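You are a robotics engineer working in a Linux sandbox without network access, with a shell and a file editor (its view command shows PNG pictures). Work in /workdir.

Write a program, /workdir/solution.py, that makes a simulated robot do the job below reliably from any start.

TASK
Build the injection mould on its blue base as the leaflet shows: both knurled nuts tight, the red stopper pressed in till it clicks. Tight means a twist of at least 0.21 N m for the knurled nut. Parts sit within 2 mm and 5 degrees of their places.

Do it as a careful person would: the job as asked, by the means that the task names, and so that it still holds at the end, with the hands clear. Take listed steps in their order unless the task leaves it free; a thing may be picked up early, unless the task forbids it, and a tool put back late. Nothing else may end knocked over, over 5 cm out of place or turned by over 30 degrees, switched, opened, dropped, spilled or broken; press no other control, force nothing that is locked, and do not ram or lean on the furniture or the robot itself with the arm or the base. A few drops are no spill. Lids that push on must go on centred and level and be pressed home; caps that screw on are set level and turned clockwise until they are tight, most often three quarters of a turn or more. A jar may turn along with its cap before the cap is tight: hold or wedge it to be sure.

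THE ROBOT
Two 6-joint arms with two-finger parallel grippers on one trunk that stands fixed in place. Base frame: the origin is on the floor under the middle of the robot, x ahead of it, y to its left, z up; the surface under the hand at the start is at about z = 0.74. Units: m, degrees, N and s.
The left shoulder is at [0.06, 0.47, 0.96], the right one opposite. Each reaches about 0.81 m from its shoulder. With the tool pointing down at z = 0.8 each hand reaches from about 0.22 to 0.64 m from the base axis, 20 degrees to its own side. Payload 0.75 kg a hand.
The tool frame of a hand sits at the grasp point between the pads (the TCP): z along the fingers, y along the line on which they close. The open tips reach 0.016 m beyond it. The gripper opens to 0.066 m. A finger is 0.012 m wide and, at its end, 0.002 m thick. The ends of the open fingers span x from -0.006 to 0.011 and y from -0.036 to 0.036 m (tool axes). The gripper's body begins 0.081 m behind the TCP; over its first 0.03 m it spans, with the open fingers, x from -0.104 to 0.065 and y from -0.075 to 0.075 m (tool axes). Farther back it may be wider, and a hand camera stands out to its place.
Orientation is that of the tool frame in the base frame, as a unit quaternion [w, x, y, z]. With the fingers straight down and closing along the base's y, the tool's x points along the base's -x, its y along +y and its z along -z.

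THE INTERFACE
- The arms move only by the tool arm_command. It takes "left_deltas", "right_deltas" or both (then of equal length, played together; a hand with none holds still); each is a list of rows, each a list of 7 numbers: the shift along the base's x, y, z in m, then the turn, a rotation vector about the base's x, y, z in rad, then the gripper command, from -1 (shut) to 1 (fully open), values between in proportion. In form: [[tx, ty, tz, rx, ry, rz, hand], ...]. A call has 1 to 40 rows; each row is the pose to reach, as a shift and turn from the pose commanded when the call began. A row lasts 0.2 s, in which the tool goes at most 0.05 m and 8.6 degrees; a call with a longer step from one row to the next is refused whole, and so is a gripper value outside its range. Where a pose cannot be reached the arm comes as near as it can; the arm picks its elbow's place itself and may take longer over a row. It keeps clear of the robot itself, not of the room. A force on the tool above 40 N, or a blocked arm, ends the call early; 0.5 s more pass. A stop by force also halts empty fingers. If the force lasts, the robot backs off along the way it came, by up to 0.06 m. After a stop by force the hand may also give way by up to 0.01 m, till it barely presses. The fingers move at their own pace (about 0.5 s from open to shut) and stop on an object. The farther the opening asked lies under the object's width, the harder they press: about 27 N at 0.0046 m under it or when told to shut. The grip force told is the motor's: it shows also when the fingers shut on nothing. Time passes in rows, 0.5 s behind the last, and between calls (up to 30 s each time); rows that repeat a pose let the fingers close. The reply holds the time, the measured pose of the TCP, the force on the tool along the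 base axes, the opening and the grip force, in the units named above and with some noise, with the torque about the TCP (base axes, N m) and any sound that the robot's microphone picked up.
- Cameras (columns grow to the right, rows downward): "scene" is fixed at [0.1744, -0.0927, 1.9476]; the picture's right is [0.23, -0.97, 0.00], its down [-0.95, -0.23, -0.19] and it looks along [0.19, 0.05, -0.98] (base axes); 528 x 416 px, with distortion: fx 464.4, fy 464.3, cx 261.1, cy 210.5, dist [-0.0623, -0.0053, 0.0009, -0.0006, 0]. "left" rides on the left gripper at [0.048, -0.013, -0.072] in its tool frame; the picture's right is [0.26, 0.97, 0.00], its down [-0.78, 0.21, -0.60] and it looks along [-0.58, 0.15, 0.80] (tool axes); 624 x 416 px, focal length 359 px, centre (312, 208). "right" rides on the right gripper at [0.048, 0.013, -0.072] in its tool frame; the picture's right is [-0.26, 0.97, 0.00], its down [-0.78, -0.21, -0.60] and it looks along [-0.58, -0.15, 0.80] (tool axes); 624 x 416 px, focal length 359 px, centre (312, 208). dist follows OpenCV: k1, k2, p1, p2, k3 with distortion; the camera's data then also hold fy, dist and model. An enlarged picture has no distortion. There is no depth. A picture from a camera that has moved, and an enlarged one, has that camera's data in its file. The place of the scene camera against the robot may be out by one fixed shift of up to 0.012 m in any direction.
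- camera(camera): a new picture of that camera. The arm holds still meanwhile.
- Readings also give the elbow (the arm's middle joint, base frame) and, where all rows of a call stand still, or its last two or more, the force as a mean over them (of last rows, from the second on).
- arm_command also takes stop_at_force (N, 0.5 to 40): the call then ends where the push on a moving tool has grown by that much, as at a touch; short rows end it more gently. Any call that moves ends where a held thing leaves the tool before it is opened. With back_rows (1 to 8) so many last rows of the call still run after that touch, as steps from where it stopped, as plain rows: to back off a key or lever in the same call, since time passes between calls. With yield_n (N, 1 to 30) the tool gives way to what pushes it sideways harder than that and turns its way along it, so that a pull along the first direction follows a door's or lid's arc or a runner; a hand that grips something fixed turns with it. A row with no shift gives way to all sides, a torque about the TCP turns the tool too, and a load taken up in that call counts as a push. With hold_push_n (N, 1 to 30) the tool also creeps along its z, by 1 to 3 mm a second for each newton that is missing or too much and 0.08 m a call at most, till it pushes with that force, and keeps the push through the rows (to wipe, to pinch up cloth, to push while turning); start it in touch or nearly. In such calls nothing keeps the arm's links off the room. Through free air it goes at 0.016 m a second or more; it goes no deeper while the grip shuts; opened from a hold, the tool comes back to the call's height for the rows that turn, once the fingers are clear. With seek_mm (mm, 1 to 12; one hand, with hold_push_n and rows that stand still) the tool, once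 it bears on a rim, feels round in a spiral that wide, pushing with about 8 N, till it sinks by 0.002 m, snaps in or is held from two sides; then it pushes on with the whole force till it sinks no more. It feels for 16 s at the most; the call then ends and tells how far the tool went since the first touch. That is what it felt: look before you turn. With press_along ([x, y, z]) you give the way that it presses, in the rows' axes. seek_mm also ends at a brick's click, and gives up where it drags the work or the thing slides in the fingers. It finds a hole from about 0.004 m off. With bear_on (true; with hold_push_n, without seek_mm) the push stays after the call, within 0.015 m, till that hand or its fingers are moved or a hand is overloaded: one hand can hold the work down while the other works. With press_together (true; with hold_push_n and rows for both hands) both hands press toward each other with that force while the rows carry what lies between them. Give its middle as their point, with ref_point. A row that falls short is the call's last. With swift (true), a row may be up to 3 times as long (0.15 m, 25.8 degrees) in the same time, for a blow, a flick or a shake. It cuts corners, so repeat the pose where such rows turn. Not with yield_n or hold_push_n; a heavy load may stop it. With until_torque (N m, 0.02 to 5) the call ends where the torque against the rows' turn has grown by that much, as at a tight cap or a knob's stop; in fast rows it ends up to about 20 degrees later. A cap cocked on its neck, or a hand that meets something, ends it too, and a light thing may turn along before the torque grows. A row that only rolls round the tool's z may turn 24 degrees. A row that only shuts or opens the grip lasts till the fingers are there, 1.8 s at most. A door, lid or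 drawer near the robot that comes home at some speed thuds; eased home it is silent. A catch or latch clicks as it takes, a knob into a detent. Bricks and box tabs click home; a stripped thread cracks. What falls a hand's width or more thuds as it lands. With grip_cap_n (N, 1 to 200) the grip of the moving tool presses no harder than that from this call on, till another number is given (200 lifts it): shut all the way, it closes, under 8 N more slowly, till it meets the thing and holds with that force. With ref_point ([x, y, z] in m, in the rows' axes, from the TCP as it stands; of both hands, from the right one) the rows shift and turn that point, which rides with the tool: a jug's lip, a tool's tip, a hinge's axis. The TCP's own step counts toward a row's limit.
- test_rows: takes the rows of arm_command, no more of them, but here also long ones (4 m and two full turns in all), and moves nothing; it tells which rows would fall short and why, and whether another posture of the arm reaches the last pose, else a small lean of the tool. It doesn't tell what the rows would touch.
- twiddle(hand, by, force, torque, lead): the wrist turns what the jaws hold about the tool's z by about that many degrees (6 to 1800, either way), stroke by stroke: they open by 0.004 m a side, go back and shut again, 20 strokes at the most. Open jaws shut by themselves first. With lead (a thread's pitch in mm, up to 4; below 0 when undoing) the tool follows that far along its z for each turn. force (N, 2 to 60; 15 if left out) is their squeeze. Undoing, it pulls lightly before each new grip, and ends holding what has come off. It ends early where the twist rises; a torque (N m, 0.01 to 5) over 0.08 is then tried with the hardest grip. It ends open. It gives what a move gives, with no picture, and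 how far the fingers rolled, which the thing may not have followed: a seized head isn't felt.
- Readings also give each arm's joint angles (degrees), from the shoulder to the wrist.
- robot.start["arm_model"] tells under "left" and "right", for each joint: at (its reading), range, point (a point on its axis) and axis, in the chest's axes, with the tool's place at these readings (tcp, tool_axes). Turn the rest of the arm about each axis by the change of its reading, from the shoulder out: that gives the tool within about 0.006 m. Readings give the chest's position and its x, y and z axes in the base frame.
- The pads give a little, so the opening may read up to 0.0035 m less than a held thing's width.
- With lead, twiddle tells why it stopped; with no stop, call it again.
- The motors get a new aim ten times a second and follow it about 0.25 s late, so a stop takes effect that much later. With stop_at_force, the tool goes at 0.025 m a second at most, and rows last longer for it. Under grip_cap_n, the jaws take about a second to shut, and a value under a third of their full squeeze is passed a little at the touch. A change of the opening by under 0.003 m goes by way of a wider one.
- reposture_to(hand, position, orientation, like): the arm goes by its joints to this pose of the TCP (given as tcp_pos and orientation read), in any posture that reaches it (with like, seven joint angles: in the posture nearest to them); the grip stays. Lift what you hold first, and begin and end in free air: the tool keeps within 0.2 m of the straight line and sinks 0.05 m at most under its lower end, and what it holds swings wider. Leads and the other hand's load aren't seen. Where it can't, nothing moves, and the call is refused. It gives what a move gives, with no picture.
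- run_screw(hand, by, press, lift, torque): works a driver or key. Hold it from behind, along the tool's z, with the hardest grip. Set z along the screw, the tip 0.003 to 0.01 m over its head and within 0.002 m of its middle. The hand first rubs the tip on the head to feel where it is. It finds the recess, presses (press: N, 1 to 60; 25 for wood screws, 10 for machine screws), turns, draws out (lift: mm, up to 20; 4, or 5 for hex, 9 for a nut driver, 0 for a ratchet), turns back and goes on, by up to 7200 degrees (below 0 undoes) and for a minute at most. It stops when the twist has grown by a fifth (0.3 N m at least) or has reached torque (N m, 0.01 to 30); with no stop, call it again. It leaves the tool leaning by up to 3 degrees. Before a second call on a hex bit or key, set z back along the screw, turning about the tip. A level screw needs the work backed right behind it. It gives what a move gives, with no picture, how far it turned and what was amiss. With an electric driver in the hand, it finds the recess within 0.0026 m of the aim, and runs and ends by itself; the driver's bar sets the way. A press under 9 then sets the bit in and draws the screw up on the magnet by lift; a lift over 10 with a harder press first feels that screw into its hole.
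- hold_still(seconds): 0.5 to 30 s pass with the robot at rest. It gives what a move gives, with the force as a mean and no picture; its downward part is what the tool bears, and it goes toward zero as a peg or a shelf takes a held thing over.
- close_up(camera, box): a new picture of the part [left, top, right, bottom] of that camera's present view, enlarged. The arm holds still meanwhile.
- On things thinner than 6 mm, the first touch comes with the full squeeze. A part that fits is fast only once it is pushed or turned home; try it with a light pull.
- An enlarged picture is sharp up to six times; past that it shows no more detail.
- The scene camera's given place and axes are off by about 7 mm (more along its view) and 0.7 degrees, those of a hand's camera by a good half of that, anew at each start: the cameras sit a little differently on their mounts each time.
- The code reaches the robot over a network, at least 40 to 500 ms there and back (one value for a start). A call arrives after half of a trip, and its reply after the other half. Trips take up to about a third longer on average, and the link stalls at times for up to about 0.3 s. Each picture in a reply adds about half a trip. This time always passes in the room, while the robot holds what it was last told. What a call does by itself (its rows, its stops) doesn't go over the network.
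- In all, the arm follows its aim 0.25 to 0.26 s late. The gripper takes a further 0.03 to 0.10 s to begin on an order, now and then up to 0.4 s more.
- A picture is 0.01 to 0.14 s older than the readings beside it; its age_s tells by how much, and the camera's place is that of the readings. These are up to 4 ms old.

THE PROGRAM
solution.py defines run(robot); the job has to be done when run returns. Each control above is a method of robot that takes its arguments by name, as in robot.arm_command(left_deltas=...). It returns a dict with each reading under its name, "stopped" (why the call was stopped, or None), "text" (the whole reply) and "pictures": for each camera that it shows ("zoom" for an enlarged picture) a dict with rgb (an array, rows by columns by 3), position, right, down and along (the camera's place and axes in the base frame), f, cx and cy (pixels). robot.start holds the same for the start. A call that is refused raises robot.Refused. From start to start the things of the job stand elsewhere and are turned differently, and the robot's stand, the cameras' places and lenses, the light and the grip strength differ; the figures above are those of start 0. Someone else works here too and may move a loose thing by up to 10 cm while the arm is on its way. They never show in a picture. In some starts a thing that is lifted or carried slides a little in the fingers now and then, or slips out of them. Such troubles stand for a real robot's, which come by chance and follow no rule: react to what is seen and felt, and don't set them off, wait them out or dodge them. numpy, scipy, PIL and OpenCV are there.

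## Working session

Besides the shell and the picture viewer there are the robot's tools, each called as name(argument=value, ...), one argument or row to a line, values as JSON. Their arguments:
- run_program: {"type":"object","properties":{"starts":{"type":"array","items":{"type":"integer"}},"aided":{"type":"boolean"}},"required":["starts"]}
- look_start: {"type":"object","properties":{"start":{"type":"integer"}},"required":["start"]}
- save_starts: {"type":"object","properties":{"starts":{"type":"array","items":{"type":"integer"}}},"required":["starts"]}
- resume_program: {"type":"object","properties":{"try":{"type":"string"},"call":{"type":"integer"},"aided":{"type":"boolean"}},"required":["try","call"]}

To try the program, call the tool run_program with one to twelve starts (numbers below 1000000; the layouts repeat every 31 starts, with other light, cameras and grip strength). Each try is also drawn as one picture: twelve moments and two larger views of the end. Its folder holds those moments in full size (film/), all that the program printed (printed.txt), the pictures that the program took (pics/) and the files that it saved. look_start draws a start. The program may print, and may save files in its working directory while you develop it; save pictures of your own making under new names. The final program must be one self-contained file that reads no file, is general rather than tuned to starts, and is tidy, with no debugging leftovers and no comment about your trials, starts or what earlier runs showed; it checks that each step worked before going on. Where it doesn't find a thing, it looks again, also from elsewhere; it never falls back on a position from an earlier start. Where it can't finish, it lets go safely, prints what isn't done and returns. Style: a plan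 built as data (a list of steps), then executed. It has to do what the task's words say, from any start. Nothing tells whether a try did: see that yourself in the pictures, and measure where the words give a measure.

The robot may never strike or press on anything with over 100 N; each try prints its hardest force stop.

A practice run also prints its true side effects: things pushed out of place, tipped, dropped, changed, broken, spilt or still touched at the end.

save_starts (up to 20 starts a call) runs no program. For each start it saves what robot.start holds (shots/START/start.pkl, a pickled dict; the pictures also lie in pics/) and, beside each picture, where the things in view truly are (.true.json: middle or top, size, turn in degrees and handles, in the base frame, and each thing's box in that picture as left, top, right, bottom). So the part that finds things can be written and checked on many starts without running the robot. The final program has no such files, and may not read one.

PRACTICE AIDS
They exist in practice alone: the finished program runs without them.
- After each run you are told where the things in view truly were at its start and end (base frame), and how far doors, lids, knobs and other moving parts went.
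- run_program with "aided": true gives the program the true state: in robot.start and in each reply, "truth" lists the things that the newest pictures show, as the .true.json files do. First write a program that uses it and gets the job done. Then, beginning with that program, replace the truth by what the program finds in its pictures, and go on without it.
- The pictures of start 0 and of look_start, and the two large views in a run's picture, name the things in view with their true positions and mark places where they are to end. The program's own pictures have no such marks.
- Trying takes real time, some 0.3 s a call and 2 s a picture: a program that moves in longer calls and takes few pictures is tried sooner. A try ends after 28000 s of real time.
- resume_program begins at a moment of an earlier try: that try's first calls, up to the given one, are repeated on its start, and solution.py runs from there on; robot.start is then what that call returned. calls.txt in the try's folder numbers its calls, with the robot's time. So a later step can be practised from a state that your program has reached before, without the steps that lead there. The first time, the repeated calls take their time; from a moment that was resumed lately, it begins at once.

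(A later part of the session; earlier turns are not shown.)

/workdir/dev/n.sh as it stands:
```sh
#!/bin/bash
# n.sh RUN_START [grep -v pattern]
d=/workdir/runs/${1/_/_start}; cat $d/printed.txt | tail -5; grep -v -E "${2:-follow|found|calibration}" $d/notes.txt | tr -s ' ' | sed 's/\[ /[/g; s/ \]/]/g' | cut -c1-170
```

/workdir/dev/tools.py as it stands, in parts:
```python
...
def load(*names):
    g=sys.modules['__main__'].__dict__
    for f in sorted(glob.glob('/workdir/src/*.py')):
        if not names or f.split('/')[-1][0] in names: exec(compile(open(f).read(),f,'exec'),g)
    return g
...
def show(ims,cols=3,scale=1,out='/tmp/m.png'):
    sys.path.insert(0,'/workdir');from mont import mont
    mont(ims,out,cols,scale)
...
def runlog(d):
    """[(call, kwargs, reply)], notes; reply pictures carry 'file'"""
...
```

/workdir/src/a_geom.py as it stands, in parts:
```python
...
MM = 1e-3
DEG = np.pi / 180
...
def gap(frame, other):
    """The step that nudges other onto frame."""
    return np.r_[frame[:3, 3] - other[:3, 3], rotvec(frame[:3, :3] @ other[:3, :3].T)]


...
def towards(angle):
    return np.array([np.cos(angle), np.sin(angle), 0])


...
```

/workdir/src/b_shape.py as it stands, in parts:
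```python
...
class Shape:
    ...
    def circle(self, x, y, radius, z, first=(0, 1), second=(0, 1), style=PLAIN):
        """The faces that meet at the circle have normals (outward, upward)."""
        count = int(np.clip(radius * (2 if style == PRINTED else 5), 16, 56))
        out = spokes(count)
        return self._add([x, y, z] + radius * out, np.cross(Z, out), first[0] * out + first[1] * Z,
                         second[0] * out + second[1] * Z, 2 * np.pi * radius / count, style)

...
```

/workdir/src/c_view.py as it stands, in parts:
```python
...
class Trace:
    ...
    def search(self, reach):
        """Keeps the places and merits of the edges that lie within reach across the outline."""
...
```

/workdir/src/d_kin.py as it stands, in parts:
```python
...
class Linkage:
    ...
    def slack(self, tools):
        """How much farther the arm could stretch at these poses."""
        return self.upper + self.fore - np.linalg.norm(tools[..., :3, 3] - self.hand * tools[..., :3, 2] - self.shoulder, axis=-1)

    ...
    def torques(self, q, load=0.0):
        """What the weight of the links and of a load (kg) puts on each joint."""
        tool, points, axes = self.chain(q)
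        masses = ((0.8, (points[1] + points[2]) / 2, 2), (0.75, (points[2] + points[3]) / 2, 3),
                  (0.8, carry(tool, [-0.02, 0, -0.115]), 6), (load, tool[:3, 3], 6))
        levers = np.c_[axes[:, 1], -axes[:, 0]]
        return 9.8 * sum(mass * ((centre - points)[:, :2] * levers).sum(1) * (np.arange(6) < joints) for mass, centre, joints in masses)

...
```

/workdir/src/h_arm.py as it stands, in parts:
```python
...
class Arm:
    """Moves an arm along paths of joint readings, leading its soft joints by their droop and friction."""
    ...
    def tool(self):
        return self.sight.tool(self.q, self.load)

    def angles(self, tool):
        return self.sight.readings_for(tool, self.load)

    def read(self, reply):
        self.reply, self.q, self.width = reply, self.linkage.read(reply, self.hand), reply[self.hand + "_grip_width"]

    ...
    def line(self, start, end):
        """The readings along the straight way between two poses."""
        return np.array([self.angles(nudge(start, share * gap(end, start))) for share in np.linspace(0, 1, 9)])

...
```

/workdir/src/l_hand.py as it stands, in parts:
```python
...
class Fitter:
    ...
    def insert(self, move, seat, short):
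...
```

```bash
cd /workdir && for s in 14 1 12; do tail -1 runs/015_start$s/notes.txt; done; dev/n.sh 015_14 'found|calibration|gripped' | sed -n '/STEP 0/,/TROUBLE/p' | cut -d' ' -f4- | grep -v follow;  dev/n.sh 015_1 'follow|found|calibration|before gate|vantage|gripped' | sed -n '/STEP 3/,/Trace/p' | cut -d' ' -f4- |head -20; dev/n.sh 015_12 'follow|found|calibration|before gate|vantage|mould|route|TRUE|STEP|down' | sed -n '/ grip spacer/,/Trace/p' | cut -d' ' -f4- | grep -v -E "gripped (sp|ej|re)|seated|confirm (sp|ej|re)"
```

```text
 220.4 c98 p27 real 364 s cpu 23 s
 360.7 c175 p49 real 593 s cpu 34 s
 482.3 c252 p68 real 832 s cpu 33 s
p24 STEP 0 spacer block -58
p24 route spacer block [0, 1] 3.86 left lean 0 0 slack 80 40 roll -59 26 tip [0. 0. 9.5] checked 2 2
p25 confirm spacer block 0.83 [-0.18 -0.6 -0.91 -0.07 0.24 -0.15]
p25 vantage 0.66 0.58 [-17.68 -17.68 0.]
p26 grip spacer block 0.81 [-0.03 -0. -0.6 0.27 0.12 0.13]
p27 mould 0.69 65.37 [-0.35 -1.22 1.79 -0.29 0.02 0.35]
p27 before gate 126 [-0.12 1.17 127.6 0.37 0.25 -0.06]
p27 after gate 126 [-0.73 0.9 119.67 0.02 0.26 -0.06]
p27 before gate 107 [-0.91 0.64 113.93 -0.08 0.19 -0.12]
p27 after gate 107 [0.97 -0.13 105.45 -0.36 -0.3 -0.21]
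p27 before gate 107 [0.45 -0.01 113.65 -0.16 -0.08 -0.12]
p27 after gate 107 [0.1 0.04 101.75 -0.39 -0.12 -0.12]
p27 before gate 27 [0.08 -0.68 38.84 -0.52 -0.15 -0.23]
p27 after gate 27 [0.09 -0.42 26.03 -0.29 -0.12 0.09]
p27 before gate 27 [0.25 -0.52 32.94 -0.25 -0.2 0.05]
p27 after gate 27 [0.12 -1.14 28.02 -0.47 -0.22 0.06]
p27 before gate 27 [0.25 -0.55 32.21 -0.34 -0.38 -0.01]
p27 after gate 27 [0.14 -1.06 27.95 -0.56 -0.53 -0.09]
p27 before gate 27 [0.44 -0.56 35.08 -0. -0.32 -0.08]
p27 after gate 27 [0.02 -0.65 26.73 -0.4 -0.44 -0.08]
p27 before gate 27 [0.57 -0.27 31.86 -0.3 -0.57 -0.11]
p27 after gate 27 [0.12 -1.02 28.35 -0.54 -0.52 -0.09]
p27 before gate 27 [0.33 -0.26 34.46 -0.01 -0.3 -0.07]
p27 after gate 27 [0.18 -0.75 25.86 -0.43 -0.53 -0.11]
p27 TROUBLE the spacer block does not go in
p42 STEP 3 ejector pin -17
p42 route ejector pin [0, 1] 3.08 left lean 4 4 slack 187 64 roll 7 0 tip [0.35 0. 6.52] checked 2 2
p43 confirm ejector pin 0.33 [0.01 -0.78 -0.06 -0.16 0.07 0.]
p43 search []
p44 grip ejector pin 0.70 [-2.25 0.05 1.46 -0.13 -1.03 0.01]
p45 mould 0.66 147.33 [-0.08 0.49 -0.95 -0.27 -0.09 0.04]
p45 after gate 28 [1.45 -2.14 26.13 -0.56 -0.37 -0.24]
p45 after gate 28 [0.81 -0.28 22.14 0.07 -0.03 -0.21]
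p45 down [0.81 -0.28 22.14 0.07 -0.03 -0.21]
p46 mould 0.63 196.84 [-0.11 0.35 -1.04 -0.32 -0.12 -0.12]
p46 seated ejector pin 0.60 [-0.12 -0.27 -0.85 -0.01 -0.3 -0.]
p46 TRUE ejector pin [1. -17.] [24. 87.] 0 -29.00
p46 STEP 4 ejector pin 17
p46 route ejector pin [0, 1] 2.93 left lean 0 0 slack 190 76 roll 0 2 tip [0. 0. 6.5] checked 2 2
p47 confirm ejector pin 0.30 [0.34 -0.75 0.04 -0.05 -0. -0.]
p47 search [(array([0.44251344, 0.42795255, 0.75205477]), np.float64(0.3761307611721908))]
p47 TROUBLE the ejector pin has moved
p47 route ejector pin [0, 1] 4.38 left lean 19 59 slack 146 191 roll -33 -133 tip [3.46 0. 20.5] checked 2 2
p48 confirm ejector pin 0.33 [1.25 0.71 -0.31 -0.21 0.14 0.49]
p48 search [(array([0.46524215, 0.44972567, 0.7538755]), np.float64(0.323768746510684))]
p23 grip spacer block 0.75 [0.14 0.06 0.03 0.35 0.08 -0.19]
p24 site [353.8 6.22 803.65] from [503.43 -5.22 803.65]
p24 hold 1.62 [-0.42 -0.07 -0.91 0.06 0. -0.]
p25 pillar 11.50
p25 hold 1.58 [0.27 -0.32 -0.91 -0.06 0. -0.]
p26 pillar 11.80
p26 lags [-6.58 2.09 -0.] [-11.56 2.08 -0.] [9.6, -9.9, 0.3] [9.7, 10.5, -5.0]
p26 lags [1.79 1.07 -0.] [-3.16 1.78 -0.] [8.0, -9.5, 0.7] [11.6, 8.8, -5.9]
p29 grip spacer block 0.77 [0.2 0.1 -0.37 -0.08 -0.45 -0.38]
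p30 after gate 126 [-1.18 0.32 118.62 0.01 0.13 0.1]
p30 after gate 107 [-0.86 -0.48 99.56 -0.15 0.13 0.18]
p30 after gate 27 [-0.3 -0.5 20. -0.29 0.14 0.25]
p33 grip spacer block 0.74 [-0.02 0.08 0.24 -0.54 -0.01 0.04]
p34 after gate 126 [-0.79 -0.3 119.08 0.23 0.14 -0.03]
p34 after gate 107 [-0.32 0.42 100.41 0.09 -0.25 -0.1]
p34 after gate 27 [-0.52 0.32 20.14 0.44 -0.01 -0.23]
p37 grip ejector plate 0.71 [0.4 -0.06 -0.81 -0.55 0.27 -0.19]
p38 after gate 60 [-0.04 0.94 55.12 0.05 -0.01 -0.09]
p40 search [(array([0.68050745, 0.1610383 , 0.75290063]), np.float64(0.3423823823490859))]
p41 grip ejector pin 0.66 [-0.03 0.04 1.48 -0.08 -0.09 0.01]
p42 after gate 28 [-0.39 -0.18 23.6 0.11 -0.19 -0.29]
p44 search []
p45 grip ejector pin 0.60 [-0.93 0.06 1.94 -0.02 0.18 -0.]
p46 after gate 28 [0.2 -0.88 23.25 -0.06 -0.04 -0.13]
p49 grip retainer plate 0.85 [-0.32 0.03 0.31 -0.33 -0.38 0.42]
p50 after gate 87 [-1.57 1.36 77.23 0.48 0.22 -0.29]
p50 after gate 60 [-0.25 0.6 52.69 0.2 -0.17 -0.32]
p53 grip return spring 0.55 [0.12 -0.04 -0.3 -0.62 -0.85 -0.12]
p54 after gate 59 [-0.92 0.69 52.42 0.07 0.3 -0.13]
p57 grip return spring 0.50 [0.22 -0.16 0.88 0.21 -0.96 0.02]
p58 after gate 59 [0.36 -0.03 52.58 -0.01 -0.08 0.01]
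p60 confirm core plate 0.61 [-0.85 -1.18 -1.1 -0.41 0.38 0.15]
p60 gripped core plate 56.00 of 56.00 31.50
p61 grip core plate 0.69 [-0.17 -0. 1.58 -0. 0.64 -0.22]
p62 after gate 126 [-0.4 0.4 118.27 -0.03 0.29 0.02]
p62 after gate 107 [-0.28 -0.25 100.75 -0.23 0.25 0.33]
p62 after gate 87 [-0.48 -0.52 80.22 0.13 0.18 0.06]
p64 confirm core insert 0.71 [-0.26 -1.31 -0.04 -1.63 1.37 -1.11]
p64 gripped core insert 20.50 of 22.00 32.00
p65 grip core insert 0.72 [-0.4 -0.02 -0.24 -0.5 2.75 0.02]
p66 after gate 87 [0.4 -1.2 80.89 -0.25 -0.08 -0.12]
p66 after gate 77 [0.45 -0.18 71.04 -0.15 0.04 -0.12]
p68 confirm core insert 0.67 [0.16 -0.66 -0.26 -0.01 -0.64 -0.43]
p68 gripped core insert 20.80 of 22.00 32.20
p68 TROUBLE the arm was stopped: stopped in row 13 (left hand): the held thing left the tool; the commanded pose is now the measured one
p68 Traceback (most recent call last):
```

```bash
cd /workdir && export OMP_NUM_THREADS=1 && python3 dev/v.py 015_22 37:3 39 47 55 59 70 71 72 75
```

```text
(no output)
```

View /tmp/m.png

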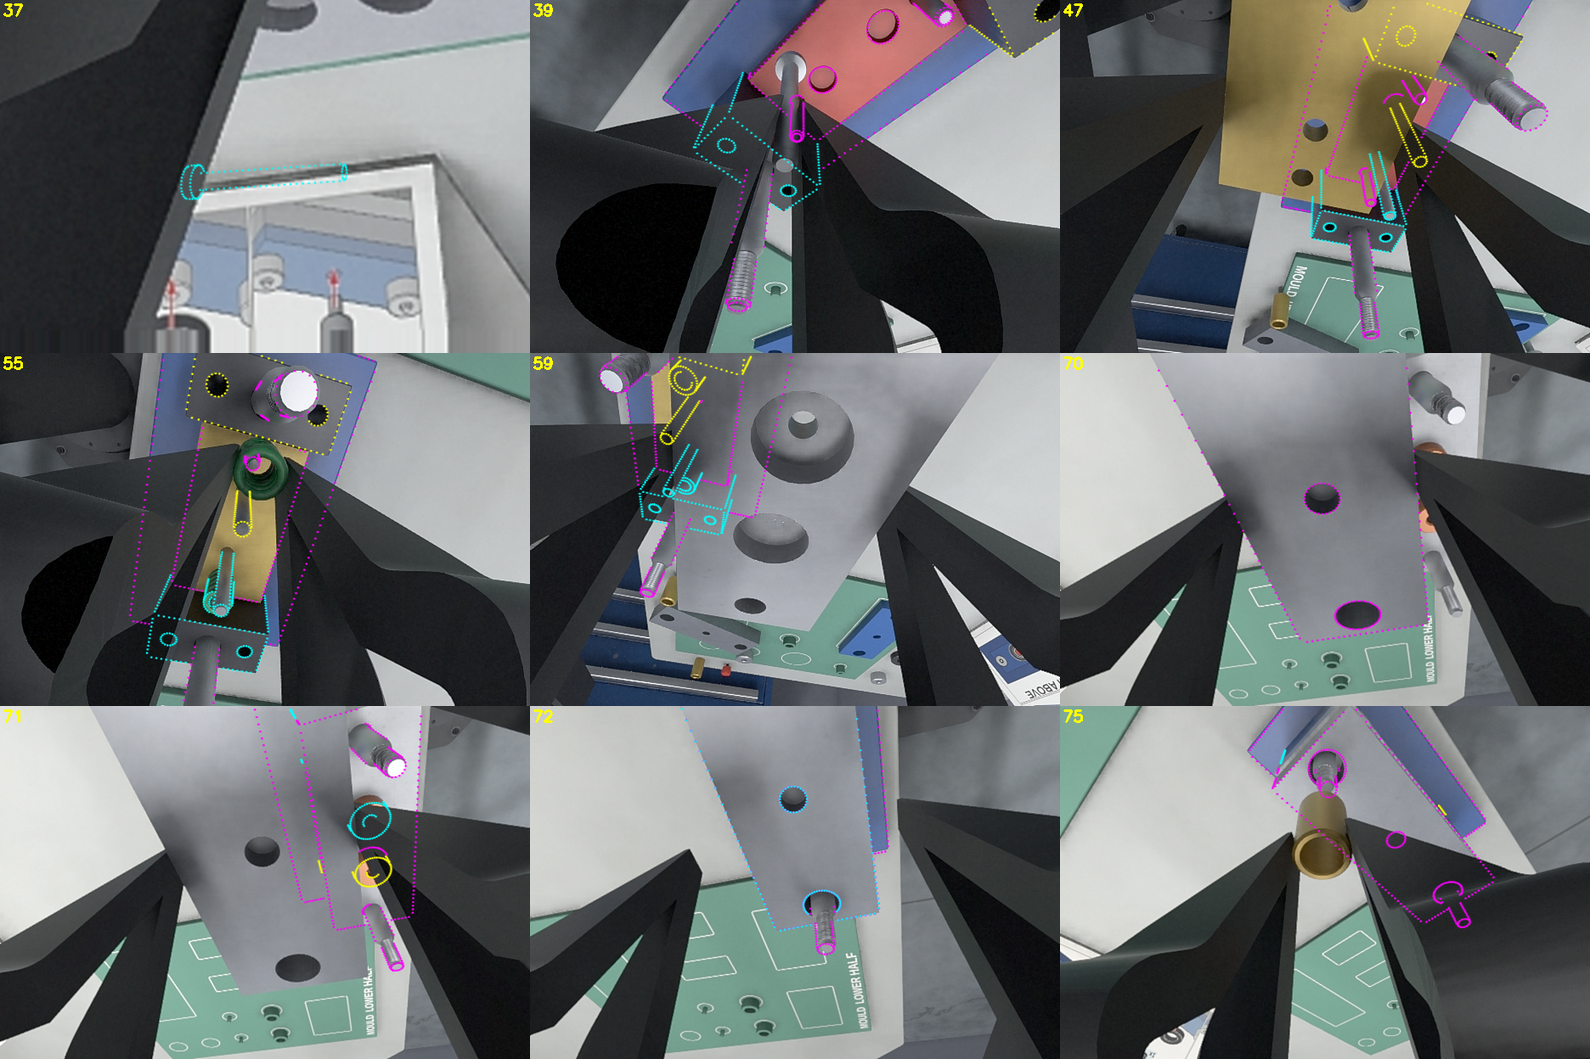

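```bash
cd /workdir && dev/n.sh 015_14 'found|calibration|gripped' | sed -n '/vantage/,/TROUBLE/p' | cut -d' ' -f5- | head -32; python3 - <<'E'
import sys;sys.path.insert(0,'dev')
from tools import *
log,_=runlog('015_start14')
for c,kw,r in log[85:89]: print(np.array(kw['left_deltas'])[:,2]*1000,r['text'][:150])
print(log[86][2]['text'])
E
```

```text
vantage 0.66 0.58 [-17.68 -17.68 0.]
follow left 24 miss [0.5 -0.2 -2.6] [0.11 0.42 -0.31 -0.23 0.09 -0.17] trim [0.03 0.01 -0.03 0.08] F [2.4, -5.5, -0.5] w 55.7
grip spacer block 0.81 [-0.03 -0. -0.6 0.27 0.12 0.13]
mould 0.69 65.37 [-0.35 -1.22 1.79 -0.29 0.02 0.35]
follow left 3 miss [1.5 0.4 -6.] [0.23 1.06 -0.84 -0.21 0.5 0.12] trim [-0.18 0.14 0.02 0.06] F [6.5, -10.8, -0.7] w 55.7
follow left 3 miss [-0. 1. -3.4] [0.05 0.24 0.21 0.01 0. -0.01] trim [-0.68 0.47 0.06 -0.04] F [5.9, -10.1, -0.3] w 55.7
before gate 126 [-0.12 1.17 127.6 0.37 0.25 -0.06]
follow left 7 miss [-0.6 0.9 0.7] [0.01 -0.21 0.26 -0.05 0.09 -0.] trim [-0.8 0.39 0.06 -0.04] F [3.5, -5.0, -1.5] w 55.7
after gate 126 [-0.73 0.9 119.67 0.02 0.26 -0.06]
follow left 3 miss [-0.8 0.7 1.9] [-0.03 -0.34 0.27 -0.02 0.1 0.03] trim [-0.8 0.39 0.06 -0.04] F [0.5, 0.3, -1.7] w 55.7
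before gate 107 [-0.91 0.64 113.93 -0.08 0.19 -0.12]
follow left 8 miss [0.8 0. 5.5] [0.01 -0.54 -0.03 0.18 0.1 0.07] trim [-0.8 0.39 0.06 -0.04] F [1.5, -1.4, 0.3] w 55.7
after gate 107 [0.97 -0.13 105.45 -0.36 -0.3 -0.21]
follow left 4 miss [0.4 0.1 -0.3] [-0. -0.17 0.38 0.12 -0.4 -0.07] trim [-0.8 0.39 0.06 -0.04] F [-2.5, 3.3, -2.8] w 55.7
before gate 107 [0.45 -0.01 113.65 -0.16 -0.08 -0.12]
follow left 8 miss [0. 0.2 1.7] [0.01 -0.55 0.71 0.03 -0.55 -0.] trim [-0.8 0.39 0.06 -0.04] F [2.3, -4.7, 0.5] w 55.7
after gate 107 [0.1 0.04 101.75 -0.39 -0.12 -0.12]
follow left 8 miss [-0. -0.4 6.8] [-0.02 -0.88 0.35 0. -0. 0.07] trim [-0.8 0.39 0.06 -0.04] F [0.5, -1.1, 1.1] w 55.7
before gate 27 [0.08 -0.68 38.84 -0.52 -0.15 -0.23]
follow left 10 miss [0. -0.3 6.] [-0.02 -0.83 0.42 0.03 -0.06 -0.12] trim [-0.8 0.39 0.06 -0.04] F [-3.2, 5.5, -0.7] w 55.7
after gate 27 [0.09 -0.42 26.03 -0.29 -0.12 0.09]
follow left 4 miss [0.2 -0.4 -1.] [-0.03 -0.11 0.42 0.06 -0.63 -0.01] trim [-0.8 0.39 0.06 -0.04] F [2.9, -2.8, -5.3] w 55.7
before gate 27 [0.25 -0.52 32.94 -0.25 -0.2 0.05]
follow left 8 miss [0. -0.9 8.] [-0.01 -1.05 0.45 -0.11 -0.11 0.] trim [-0.8 0.39 0.06 -0.04] F [-0.1, -0.1, 1.2] w 55.7
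after gate 27 [0.12 -1.14 28.02 -0.47 -0.22 0.06]
follow left 4 miss [0.1 -0.4 -1.8] [-0.04 -0.23 0.81 0.08 -1.06 -0.02] trim [-0.8 0.39 0.06 -0.04] F [1.5, -4.3, -5.0] w 55.7
before gate 27 [0.25 -0.55 32.21 -0.34 -0.38 -0.01]
follow left 8 miss [-0.1 -0.8 7.9] [-0.04 -1.11 0.58 -0.02 -0.2 0.03] trim [-0.8 0.39 0.06 -0.04] F [-0.1, 1.6, 0.7] w 55.7
after gate 27 [0.14 -1.06 27.95 -0.56 -0.53 -0.09]
follow left 4 miss [0.3 -0.6 1.1] [0.01 -0.06 -0.1 -0.05 -0. 0.] trim [-0.8 0.39 0.06 -0.04] F [-2.3, 3.3, -3.0] w 55.7
before gate 27 [0.44 -0.56 35.08 -0. -0.32 -0.08]
follow left 9 miss [-0.2 -0.5 6.7] [-0. -0.97 0.54 -0.11 -0.15 -0.] trim [-0.8 0.39 0.06 -0.04] F [0.3, -0.8, -0.4] w 55.7
[ -5.717  -7.496 -10.165 -13.13  -15.977 -17.578 -18.289 -18.467 -18.467] time_s: 191.3
left_tcp_pos: [0.3453, -0.0139, 0.893]
left_orientation: [0.002, 0.682, 0.731, 0.004]
left_ft_force: [2.3, -4.7, 0.5]
left_moment: [0.04
[ -2.836 -11.921 -25.547 -40.684 -55.215 -63.387 -67.019 -67.927 -67.927] time_s: 193.8
left_tcp_pos: [0.3452, -0.0146, 0.8301]
left_orientation: [0.003, 0.683, 0.731, 0.003]
left_ft_force: [0.5, -1.1, 1.1]
left_moment: [0.0
[ 8.16   6.449  3.883  1.032 -1.819 -4.671 -7.409 -8.949 -9.633 -9.804 -9.804] time_s: 196.8
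left_tcp_pos: [0.3452, -0.0144, 0.8173]
left_orientation: [0.002, 0.681, 0.732, 0.004]
left_ft_force: [-3.2, 5.5, -0.7]
left_moment: [-0
[20.848 24.619 26.296 26.715 26.715] time_s: 198.6
left_tcp_pos: [0.3453, -0.0145, 0.8242]
left_orientation: [0.002, 0.681, 0.732, 0.005]
left_ft_force: [2.9, -2.8, -5.3]
left_moment: [-0
time_s: 193.8
left_tcp_pos: [0.3452, -0.0146, 0.8301]
left_orientation: [0.003, 0.683, 0.731, 0.003]
left_ft_force: [0.5, -1.1, 1.1]
left_moment: [0.04, 0.02, -0.03]
left_grip_width: 0.0557
left_grasp_force: 33.3
left_joint angles: [59.7, 51.0, 0.0, 53.1, -0.5, 75.8, -26.4]
left_elbow: [0.197, 0.2359, 1.1031]
right_tcp_pos: [0.2569, -0.4746, 1.0304]
right_orientation: [0.008, 0.303, 0.953, -0.012]
right_ft_force: [0.3, 0.4, -0.3]
right_moment: [-0.01, -0.03, -0.01]
right_grip_width: 0.0276
right_grasp_force: 0.0
right_joint angles: [0.3, -31.1, 0.0, 124.5, -1.6, 86.2, 35.7]
right_elbow: [-0.044, -0.4709, 1.2478]
left joints allow a turn about the tool's z of: [140.0, -200.0]
chest position: [-0.0001, -0.0, 0.9599]
chest axes: [[1.0, 0.0, 0.0], [0.0, 1.0, 0.0], [0.0, 0.0, 1.0]]
```

```bash
cd /workdir && export OMP_NUM_THREADS=1 && cat > dev/moves.py <<'E'
"""collects (hand, q before, aims, q after, grip force, width) for each arm_command of the runs"""
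import sys;sys.path.insert(0,'dev')
from tools import *
def moves(runs):
    g=sys.modules['__main__'].__dict__;out=[]
    for run in runs:
        log,_=runlog(run);st=log[0][2]
        for h in('left','right'):
            L=g['Linkage'](st['arm_model'][h],st['chest position']);aim=None;q=L.read(st,h)
            for i,(c,kw,r) in enumerate(log[1:]):
                if isinstance(r,str) or h+'_tcp_pos' not in r: continue
                q1=L.read(r,h)
                if c=='reposture_to' and kw['hand']==h: aim=g['pose'](g['Rotation'].from_quat(np.roll(kw['orientation'],-1)).as_matrix(),kw['position'])
                elif c=='twiddle' and kw['hand']==h: aim=None
                elif h+'_deltas' in kw and aim is not None:
                    T=[aim]+[g['nudge'](aim,np.array(d[:6])) for d in kw[h+'_deltas']];aim=L.tool(q1) if r['stopped'] else T[-1]
                    if not r['stopped']: out.append(dict(run=run,h=h,L=L,i=i+1,q0=q,q1=q1,aims=L.angles(np.array(T)),w=r[h+'_grip_width'],gf=r[h+'_grasp_force'],F=r[h+'_ft_force'],M=r[h+'_moment'],both='left_deltas' in kw and 'right_deltas' in kw))
                q=q1
    return out
E
cat > /tmp/t.py <<'E'
import sys;sys.path.insert(0,'dev')
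from tools import *
from moves import moves
load()
M=[m for m in moves(['015_start22','015_start14','015_start1','015_start12']) if len(m['aims'])>3 and not m['both']]
print(len(M))
ims=[]
import matplotlib;matplotlib.use('Agg');import matplotlib.pyplot as plt
fig,ax=plt.subplots(2,4,figsize=(18,9))
for c,j in enumerate((0,1,2,4)):
  for run in sorted({m['run'] for m in M}):
    R=[]
    for m in M:
        if m['run']!=run or m['h']!='left' or m['gf']>5: continue
        a=m['aims'][:,j];s=np.sign(a[-2]-a[-3]) ;d2=abs(a[-2]-a[-4])
        droop=0.68*m['L'].torques(m['q1'])[j]/Arm.SPRINGS[j]
        e=m['q1'][j]-a[-1]-droop+s*Arm.FRICTION[j]
        R.append((s*d2/DEG,e/DEG,m['L'].torques(m['q1'])[j],m['L'].slack(m['L'].tool(m['q1']))))
    R=np.array(R);ax[0,c].scatter(R[:,0],R[:,1],s=10);ax[1,c].scatter(R[:,3],R[:,1],s=10);ax[0,c].set_title(f'j{j+1} vs last two steps');ax[0,c].grid(True);ax[1,c].grid(True);ax[0,c].set_xlim(-4,4)
plt.tight_layout();plt.savefig('/tmp/m.png',dpi=80)
E
python3 /tmp/t.py
```

```text
498Traceback (most recent call last):
  File "/tmp/t.py", line 8, in <module>
    import matplotlib;matplotlib.use('Agg');import matplotlib.pyplot as plt
    ^^^^^^^^^^^^^^^^^
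ModuleNotFoundError: No module named 'matplotlib'
```

View /tmp/m.png

```text
The path /tmp/m.png does not exist. Please provide a valid path.
```

```bash
cd /workdir && export OMP_NUM_THREADS=1 && cat >> dev/tools.py <<'E'
def plot(sets,title='',xl=None,yl=None,size=(400,300)):
    """sets: list of (x,y) arrays -> image"""
    im=np.full((size[1],size[0],3),255,np.uint8);A=np.hstack([np.array(s) for s in sets])
    xl=xl or (A[0].min(),A[0].max());yl=yl or (A[1].min(),A[1].max())
    P=lambda x,y:(int(30+(x-xl[0])/(xl[1]-xl[0])*(size[0]-40)),int(size[1]-15-(y-yl[0])/(yl[1]-yl[0])*(size[1]-30)))
    for x in np.linspace(*xl,5): cv2.line(im,P(x,yl[0]),P(x,yl[1]),(210,)*3);cv2.putText(im,'%.3g'%x,(P(x,0)[0]-14,size[1]-3),0,.35,(0,0,0))
    for y in np.linspace(*yl,5): cv2.line(im,P(xl[0],y),P(xl[1],y),(210,)*3);cv2.putText(im,'%.2g'%y,(0,P(0,y)[1]),0,.35,(0,0,0))
    for k,s in enumerate(sets):
        for x,y in zip(*s): cv2.circle(im,P(np.clip(x,*xl),np.clip(y,*yl)),2,[(220,0,0),(0,150,0),(0,0,230),(230,150,0),(0,0,0),(200,0,200)][k%6],-1)
    cv2.putText(im,title,(40,11),0,.42,(0,0,0));return im
E
cat > /tmp/t.py <<'E'
import sys;sys.path.insert(0,'dev')
from tools import *
from moves import moves
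load()
M=[m for m in moves(['015_start22','015_start14','015_start1','015_start12']) if len(m['aims'])>3 and not m['both']]
ims=[[],[],[]]
for c,j in enumerate((0,1,2,4)):
  S=[]
  for run in sorted({m['run'] for m in M}):
    R=[]
    for m in M:
        if m['run']!=run or m['h']!='left' or m['gf']>5: continue
        a=m['aims'][:,j];s=np.sign(a[-2]-a[-4]) ;d2=abs(a[-2]-a[-4])
        droop=0.68*m['L'].torques(m['q1'])[j]/Arm.SPRINGS[j]
        e=m['q1'][j]-a[-1]-droop+s*Arm.FRICTION[j]
        R.append((s*d2/DEG,e/DEG,m['L'].torques(m['q1'])[j],m['L'].slack(m['L'].tool(m['q1']))))
    S.append(np.array(R).T)
  ims[0].append(plot([s[[0,1]] for s in S],f'j{j+1} vs last two steps',(-4,4),(-1,1)))
  ims[1].append(plot([s[[3,1]] for s in S],f'j{j+1} vs slack',(0,.32),(-1,1)))
  ims[2].append(plot([(s[3],s[1]*np.sign(s[0])) for s in S],f'j{j+1} overshoot vs slack',(0,.32),(-1,1)))
show(sum(ims,[]),4)
E
python3 /tmp/t.py
```

```text
(no output)
```

View /tmp/m.png

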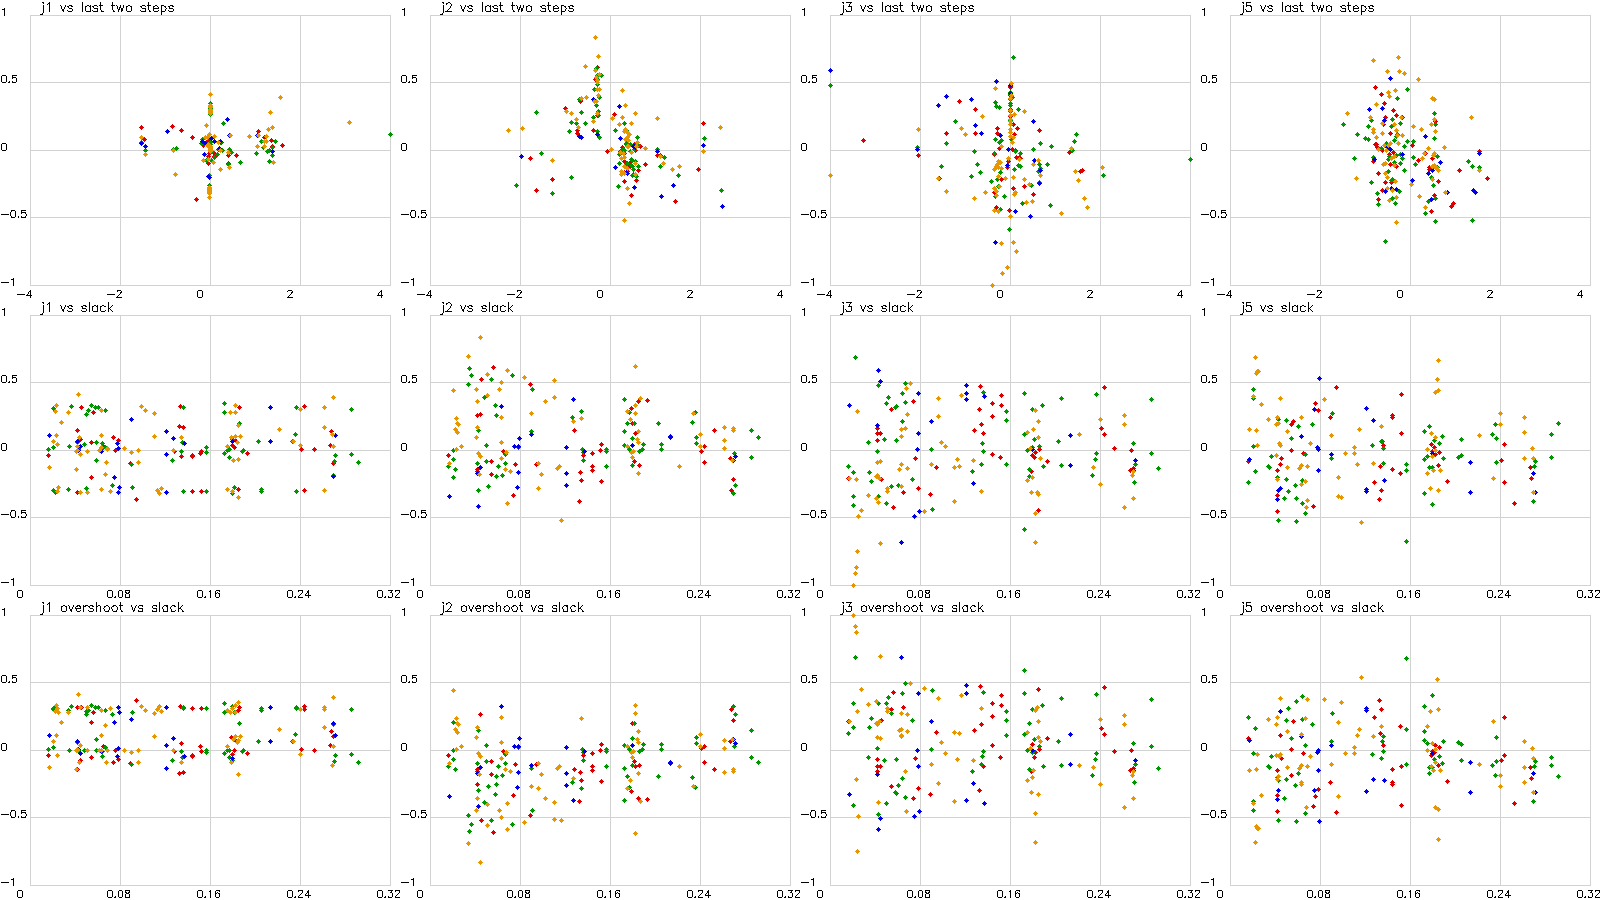

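```bash
cd /workdir && export OMP_NUM_THREADS=1 && cat > /tmp/t.py <<'E'
import sys,re,collections;sys.path.insert(0,'dev')
from tools import *
from moves import moves
load()
runs=['015_start22','015_start14','015_start1','015_start12','014_start22','014_start14']
M=[m for m in moves(runs) if len(m['aims'])>3 and not m['both']]
G=collections.defaultdict(list)
for run in runs:
    held={};cur=None
    for l in open(f'runs/{run}/notes.txt'):
        k=re.search(r'c(\d+) p\d+ +gripped ([a-z ]+) ',l)
        if k: held[int(k[1])]=k[2]
    for m in M:
        if m['run']!=run: continue
        L=m['L'];q=m['q0'].copy()
        for a in m['aims'][1:]:
            c=a+0.68*L.torques(a)/Arm.SPRINGS;q=np.clip(q,c-Arm.FRICTION,c+Arm.FRICTION)
        e=gap(L.tool(m['q1']),L.tool(q))[:3]/MM;r=towards(q[0]);e=[e@r,e@np.cross(Z,r),e[2]]
        dz=(L.tool(m['aims'][-1])-L.tool(m['aims'][-4]))[2,3]
        name='empty' if m['gf']<5 else held.get(m['i']-1)
        if name: G[name,'down' if dz<0 else 'up', 'far' if L.slack(L.tool(q))<.1 else 'near', m['h'] if name=='empty' else ''].append(e+[m['F'][2]])
        if name=='empty' and dz<0: G['run',run,m['h'],''].append(e+[m['F'][2]])
for k in sorted(G): print(k,len(G[k]),np.median(G[k],0).round(1),np.std(G[k],0).round(1))
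E
python3 /tmp/t.py
```

```text
('cavity plate', 'up', 'far', '') 1 [-1.  -0.2 -4.9 -5.5] [0. 0. 0. 0.]
('core insert', 'down', 'far', '') 1 [0.4 1.3 1.6 0.9] [0. 0. 0. 0.]
('core insert', 'up', 'far', '') 2 [-0.3 -1.3 -1.9 -1.8] [0.2 1.6 2.3 0.1]
('core plate', 'up', 'far', '') 2 [-0.8  1.3 -9.5 -3.5] [0.1 0.5 0.9 0.3]
('ejector pin', 'down', 'far', '') 5 [0.9 1.2 1.6 1.2] [0.6 1.2 0.8 0.2]
('ejector plate', 'down', 'near', '') 3 [-0.1  0.5  0.2  0.5] [0.5 1.  0.6 0.3]
('ejector plate', 'up', 'far', '') 1 [ 0.9  0.7 -1.1 -0.9] [0. 0. 0. 0.]
('ejector plate', 'up', 'near', '') 3 [ 0.2 -0.3  0.6 -2.4] [0.5 0.7 0.4 0.8]
('empty', 'down', 'far', 'left') 76 [ 0.7 -0.   1.3  0.9] [1.  0.8 1.6 1.4]
('empty', 'down', 'far', 'right') 41 [0.4 0.  0.3 0.4] [0.8 0.8 2.4 1.9]
('empty', 'down', 'near', 'left') 87 [0.4 0.2 0.1 1.1] [0.9 0.6 1.1 1.4]
('empty', 'down', 'near', 'right') 20 [-0.1  0.1 -0.5  0.9] [0.8 0.4 1.  0.9]
('empty', 'up', 'far', 'left') 41 [ 0.3  0.4 -3.2 -2.6] [0.5 0.5 2.3 0.9]
('empty', 'up', 'far', 'right') 16 [ 0.4 -0.3 -0.1 -2.4] [0.5 0.7 1.5 1.1]
('empty', 'up', 'near', 'left') 48 [ 0.7  0.2 -0.7 -1.8] [0.7 0.5 1.4 1.7]
('empty', 'up', 'near', 'right') 33 [ 0.7 -0.2 -0.6 -1.2] [0.5 0.7 1.4 1.8]
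('guide bush', 'down', 'far', '') 1 [-0.  -1.9  1.3  0.7] [0. 0. 0. 0.]
('retainer plate', 'down', 'far', '') 1 [-0.4  1.2 -0.2  0.3] [0. 0. 0. 0.]
('retainer plate', 'down', 'near', '') 1 [0.5 1.  1.1 0.5] [0. 0. 0. 0.]
('return spring', 'down', 'far', '') 3 [0.7 0.5 1.2 1.2] [0.7 0.2 1.9 0.1]
('return spring', 'up', 'far', '') 1 [-0.4 -0.8 -5.1 -0.5] [0. 0. 0. 0.]
('run', '014_start14', 'left', '') 19 [0.6 0.2 0.4 0.3] [0.8 0.6 1.  1.5]
('run', '014_start14', 'right', '') 7 [ 0.2  0.3 -0.7  0.5] [0.4 0.8 3.1 1.6]
('run', '014_start22', 'left', '') 20 [ 0.7 -0.1  0.9  1.1] [0.5 0.8 1.5 1.2]
('run', '014_start22', 'right', '') 6 [ 0.3  0.2 -0.5  0.9] [0.7 0.2 1.7 2.2]
('run', '015_start1', 'left', '') 26 [0.5 0.  1.  1. ] [0.8 0.7 1.4 1.4]
('run', '015_start1', 'right', '') 14 [ 0.2 -0.2  1.   1.2] [0.8 0.6 1.4 1.5]
('run', '015_start12', 'left', '') 39 [0.3 0.  0.1 1.2] [0.9 0.5 1.2 1.5]
('run', '015_start12', 'right', '') 14 [ 0.5 -0.1  0.3  0.7] [1.3 0.7 1.7 1. ]
('run', '015_start14', 'left', '') 13 [0.4 0.2 0.7 0.3] [1.  0.6 1.4 1.4]
('run', '015_start14', 'right', '') 7 [ 0.3  0.1 -0.2  0.4] [0.3 0.8 2.9 2. ]
('run', '015_start22', 'left', '') 46 [0.7 0.3 0.7 1. ] [1.2 0.8 1.6 1.4]
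('run', '015_start22', 'right', '') 13 [ 0.2  0.1 -0.5  0.8] [0.8 0.6 1.4 1.7]
('spacer block', 'down', 'far', '') 6 [-0.2 -0.1 -2.2 -1.2] [0.8 1.  2.  1.1]
('spacer block', 'down', 'near', '') 3 [-0.9 -0.3 -2.  -2.2] [0.8 0.6 1.2 1.6]
('spacer block', 'up', 'far', '') 3 [ 0.3  1.  -0.5 -2.9] [0.4 0.8 2.  0.8]
('spacer block', 'up', 'near', '') 6 [-0.4 -0.6 -2.9 -2.9] [0.5 0.8 1.2 0.9]
```

```bash
cd /workdir && export OMP_NUM_THREADS=1 && cat > /tmp/t.py <<'E'
import sys,re,collections;sys.path.insert(0,'dev')
from tools import *
from moves import moves
load()
runs=['015_start22','015_start14','015_start1','015_start12','014_start22','014_start14']
M=[m for m in moves(runs) if len(m['aims'])>3 and not m['both'] and m['gf']<5]
for m in M: m['tq']=np.array([m['L'].torques(a) for a in m['aims']])
def pred(m,x):
    q=m['q0'].copy()
    for a,t in zip(m['aims'][1:],m['tq'][1:]):
        c=a+x[:6]*t/Arm.SPRINGS+x[18:24]*DEG;f=(x[6:12]+x[12:18]*np.abs(t))*DEG;q=np.clip(q,c-f,c+f)
    return q+x[24:30]*(m['aims'][-2]-m['aims'][-4])
x0=np.r_[[.68]*6,Arm.FRICTION/DEG,np.zeros(18)]
def res(x): return np.r_[np.concatenate([(m['q1']-pred(m,x))/DEG for m in M]),(x-x0)*.3]
x=least_squares(res,x0,loss='soft_l1',f_scale=.2).x
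print(x.reshape(5,6))
for xx in (x0,x):
    print(np.std([(m['q1']-pred(m,xx))/DEG for m in M],0),np.sqrt(np.mean([gap(m['L'].tool(m['q1']),m['L'].tool(pred(m,xx)))[:3]**2 for m in M],0))/MM)
print(np.percentile([m['tq'][-1] for m in M],[5,50,95],axis=0))
for run in runs:
  for h in('left','right'):
    E=np.array([(m['q1']-pred(m,x))/DEG*np.sign(m['aims'][-2]-m['aims'][-4]) for m in M if m['run']==run and m['h']==h]);E2=np.array([(m['q1']-pred(m,x))/DEG for m in M if m['run']==run and m['h']==h])
    print(run,h,len(E),E.mean(0).round(2),E2.mean(0).round(2))
E
python3 /tmp/t.py
```

```text
[[ 0.68   0.791  0.491  0.954  0.34   0.139]
 [ 0.327  0.093  0.478  0.094  0.045  0.296]
 [ 0.     0.085 -0.029  0.163  0.033  0.04 ]
 [ 0.012 -0.003  0.084 -0.003 -0.008  0.018]
 [ 0.015 -0.058 -0.069 -0.014 -0.078 -0.031]]
[0.094 0.247 0.262 0.158 0.243 0.205] [0.917 0.677 1.867]
[0.092 0.154 0.255 0.148 0.229 0.184] [0.723 0.633 0.957]
[[ 0.     1.623  2.422 -0.15  -0.069 -0.004]
 [ 0.     7.036  3.387  0.005  0.132 -0.   ]
 [ 0.     8.748  3.622  0.249  0.278  0.005]]
015_start22 left 67 [ 0.03  0.01  0.04  0.02 -0.03  0.01] [ 0.02  0.06 -0.12 -0.    0.11  0.01]
015_start22 right 21 [ 0.04  0.09 -0.03 -0.05  0.04 -0.05] [ 0.01  0.01  0.06 -0.03 -0.04  0.  ]
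015_start14 left 21 [ 0.04 -0.04 -0.15  0.03 -0.05 -0.07] [ 0.03 -0.04  0.07  0.01 -0.03  0.01]
015_start14 right 14 [-0.05 -0.04 -0.08 -0.01  0.03 -0.03] [-0.08 -0.01  0.13  0.   -0.1  -0.05]
015_start1 left 40 [-0.01 -0.04 -0.01 -0.   -0.04  0.  ] [ 0.02 -0.04  0.01  0.02  0.01  0.05]
015_start1 right 24 [-0.01  0.04  0.02  0.01 -0.05  0.05] [-0.03 -0.03 -0.02 -0.03  0.03  0.01]
015_start12 left 60 [-0.    0.    0.02  0.02  0.    0.02] [-0.01 -0.02  0.04  0.02 -0.03  0.02]
015_start12 right 23 [-0.05  0.08  0.12 -0.06  0.   -0.02] [ 0.02  0.07 -0.08 -0.05  0.07  0.  ]
014_start22 left 33 [-0.03 -0.02  0.07  0.02  0.09  0.04] [-0.04  0.02 -0.04  0.03 -0.01 -0.05]
014_start22 right 14 [ 0.05  0.04 -0.1   0.01 -0.03  0.01] [ 0.    0.01  0.09 -0.   -0.08  0.  ]
014_start14 left 31 [ 0.03  0.   -0.    0.05  0.02 -0.05] [ 0.03 -0.01 -0.02  0.02 -0.02  0.01]
014_start14 right 14 [-0.04 -0.02 -0.17  0.04  0.03  0.11] [-0.02 -0.05  0.19 -0.08 -0.12  0.07]
```

```bash
cd /workdir && export OMP_NUM_THREADS=1 && cat > /tmp/t.py <<'E'
import sys,re,collections;sys.path.insert(0,'dev')
from tools import *
load()
log,_=runlog('015_start22')
for i,(c,kw,r) in enumerate(log):
    if 262<i<282:
        t=[t for t in r.get('truth') or [] if t['name']=='cavity plate']
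        print(i,c,r.get('time_s'),r.get('right_tcp_pos'),r.get('right_grip_width'),r.get('right_ft_force'),t and (t[0]['centre'],t[0]['tilt']))
log,_=runlog('015_start12')
for c,kw,r in log[-2:]: print(r['time_s'],r['left_tcp_pos'],r['left_grip_width'],len(kw['left_deltas']))
print([l for l in r['text'].split('\n') if not re.match('left_|right_|chest',l)],r.keys())
E
python3 /tmp/t.py;  python3 dev/v.py 015_22 38 42 44:2 50 62 74
```

```text
263 arm_command 581.9 [0.3702, -0.3146, 0.7895] 0.0657 [0.2, 0.5, 1.9] ([0.368, -0.311, 0.758], 0)
264 arm_command 583.9 [0.3707, -0.3147, 0.7713] 0.0657 [-2.2, -0.9, 0.8] ([0.368, -0.311, 0.758], 0)
265 arm_command 585.6 [0.3708, -0.3149, 0.7712] 0.0559 [-1.9, 0.1, 3.9] ([0.368, -0.311, 0.758], 0)
266 arm_command 592.0 [0.3931, -0.0508, 0.9079] 0.0558 [-5.1, -6.5, -5.5] ([0.392, -0.05, 0.889], 1)
267 camera None None None None ([0.392, -0.05, 0.889], 1)
268 camera None None None None ([0.392, -0.05, 0.889], 1)
269 arm_command 596.1 [0.3428, 0.0024, 0.9058] 0.0558 [1.4, 2.2, -1.6] ([0.341, 0.004, 0.887], 0)
270 arm_command 597.7 [0.3427, 0.0032, 0.9008] 0.0558 [-0.3, 1.1, -2.0] ([0.341, 0.005, 0.882], 0)
271 arm_command 600.4 [0.342, 0.002, 0.8874] 0.0558 [0.3, 0.8, -1.4] ([0.341, 0.004, 0.869], 0)
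272 arm_command 602.4 [0.342, 0.0022, 0.861] 0.0558 [-0.5, 0.3, -1.6] ([0.34, 0.004, 0.842], 1)
273 arm_command 605.0 [0.3416, 0.002, 0.8512] 0.0558 [1.4, 1.4, 3.0] ([0.34, 0.004, 0.827], 0)
274 arm_command 606.8 [0.3431, 0.0038, 0.8504] 0.0558 [-3.0, -4.4, 4.1] ([0.341, 0.006, 0.827], 0)
275 arm_command 608.0 [0.3434, 0.0046, 0.8495] 0.066 [0.9, 1.3, 2.0] ([0.341, 0.006, 0.827], 0)
276 arm_command 610.2 [0.3431, 0.0051, 0.8828] 0.066 [-0.6, -0.8, -2.6] ([0.341, 0.006, 0.827], 0)
277 camera None None None None ([0.341, 0.006, 0.827], 0)
278 arm_command 616.2 [0.3248, -0.2258, 0.8213] 0.0281 [3.0, 2.3, -2.1] ([0.341, 0.006, 0.827], 0)
279 camera None None None None ([0.341, 0.006, 0.827], 0)
280 arm_command 618.4 [0.3226, -0.2269, 0.8029] 0.0281 [1.1, 0.1, 1.4] ([0.341, 0.006, 0.827], 0)
281 arm_command 620.4 [0.3237, -0.227, 0.7861] 0.0281 [-0.6, -0.1, 2.3] ([0.341, 0.006, 0.827], 0)
479.0 [0.4613, 0.4682, 0.7672] 0.0208 1
482.3 [0.4903, 0.2634, 0.8254] 0.0 27
['time_s: 482.3', "left joints allow a turn about the tool's z of: [170.0, -170.0]", 'stopped in row 13 (left hand): the held thing left the tool; the commanded pose is now the measured one'] dict_keys(['stopped', 'text', 'time_s', 'left_tcp_pos', 'left_orientation', 'left_ft_force', 'left_moment', 'left_grip_width', 'left_grasp_force', 'left_joint angles', 'left_elbow', 'right_tcp_pos', 'right_orientation', 'right_ft_force', 'right_moment', 'right_grip_width', 'right_grasp_force', 'right_joint angles', 'right_elbow', "left joints allow a turn about the tool's z of", 'chest position', 'chest axes', 'stopped in row 13 (left hand)', 'truth', 'pictures'])
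```

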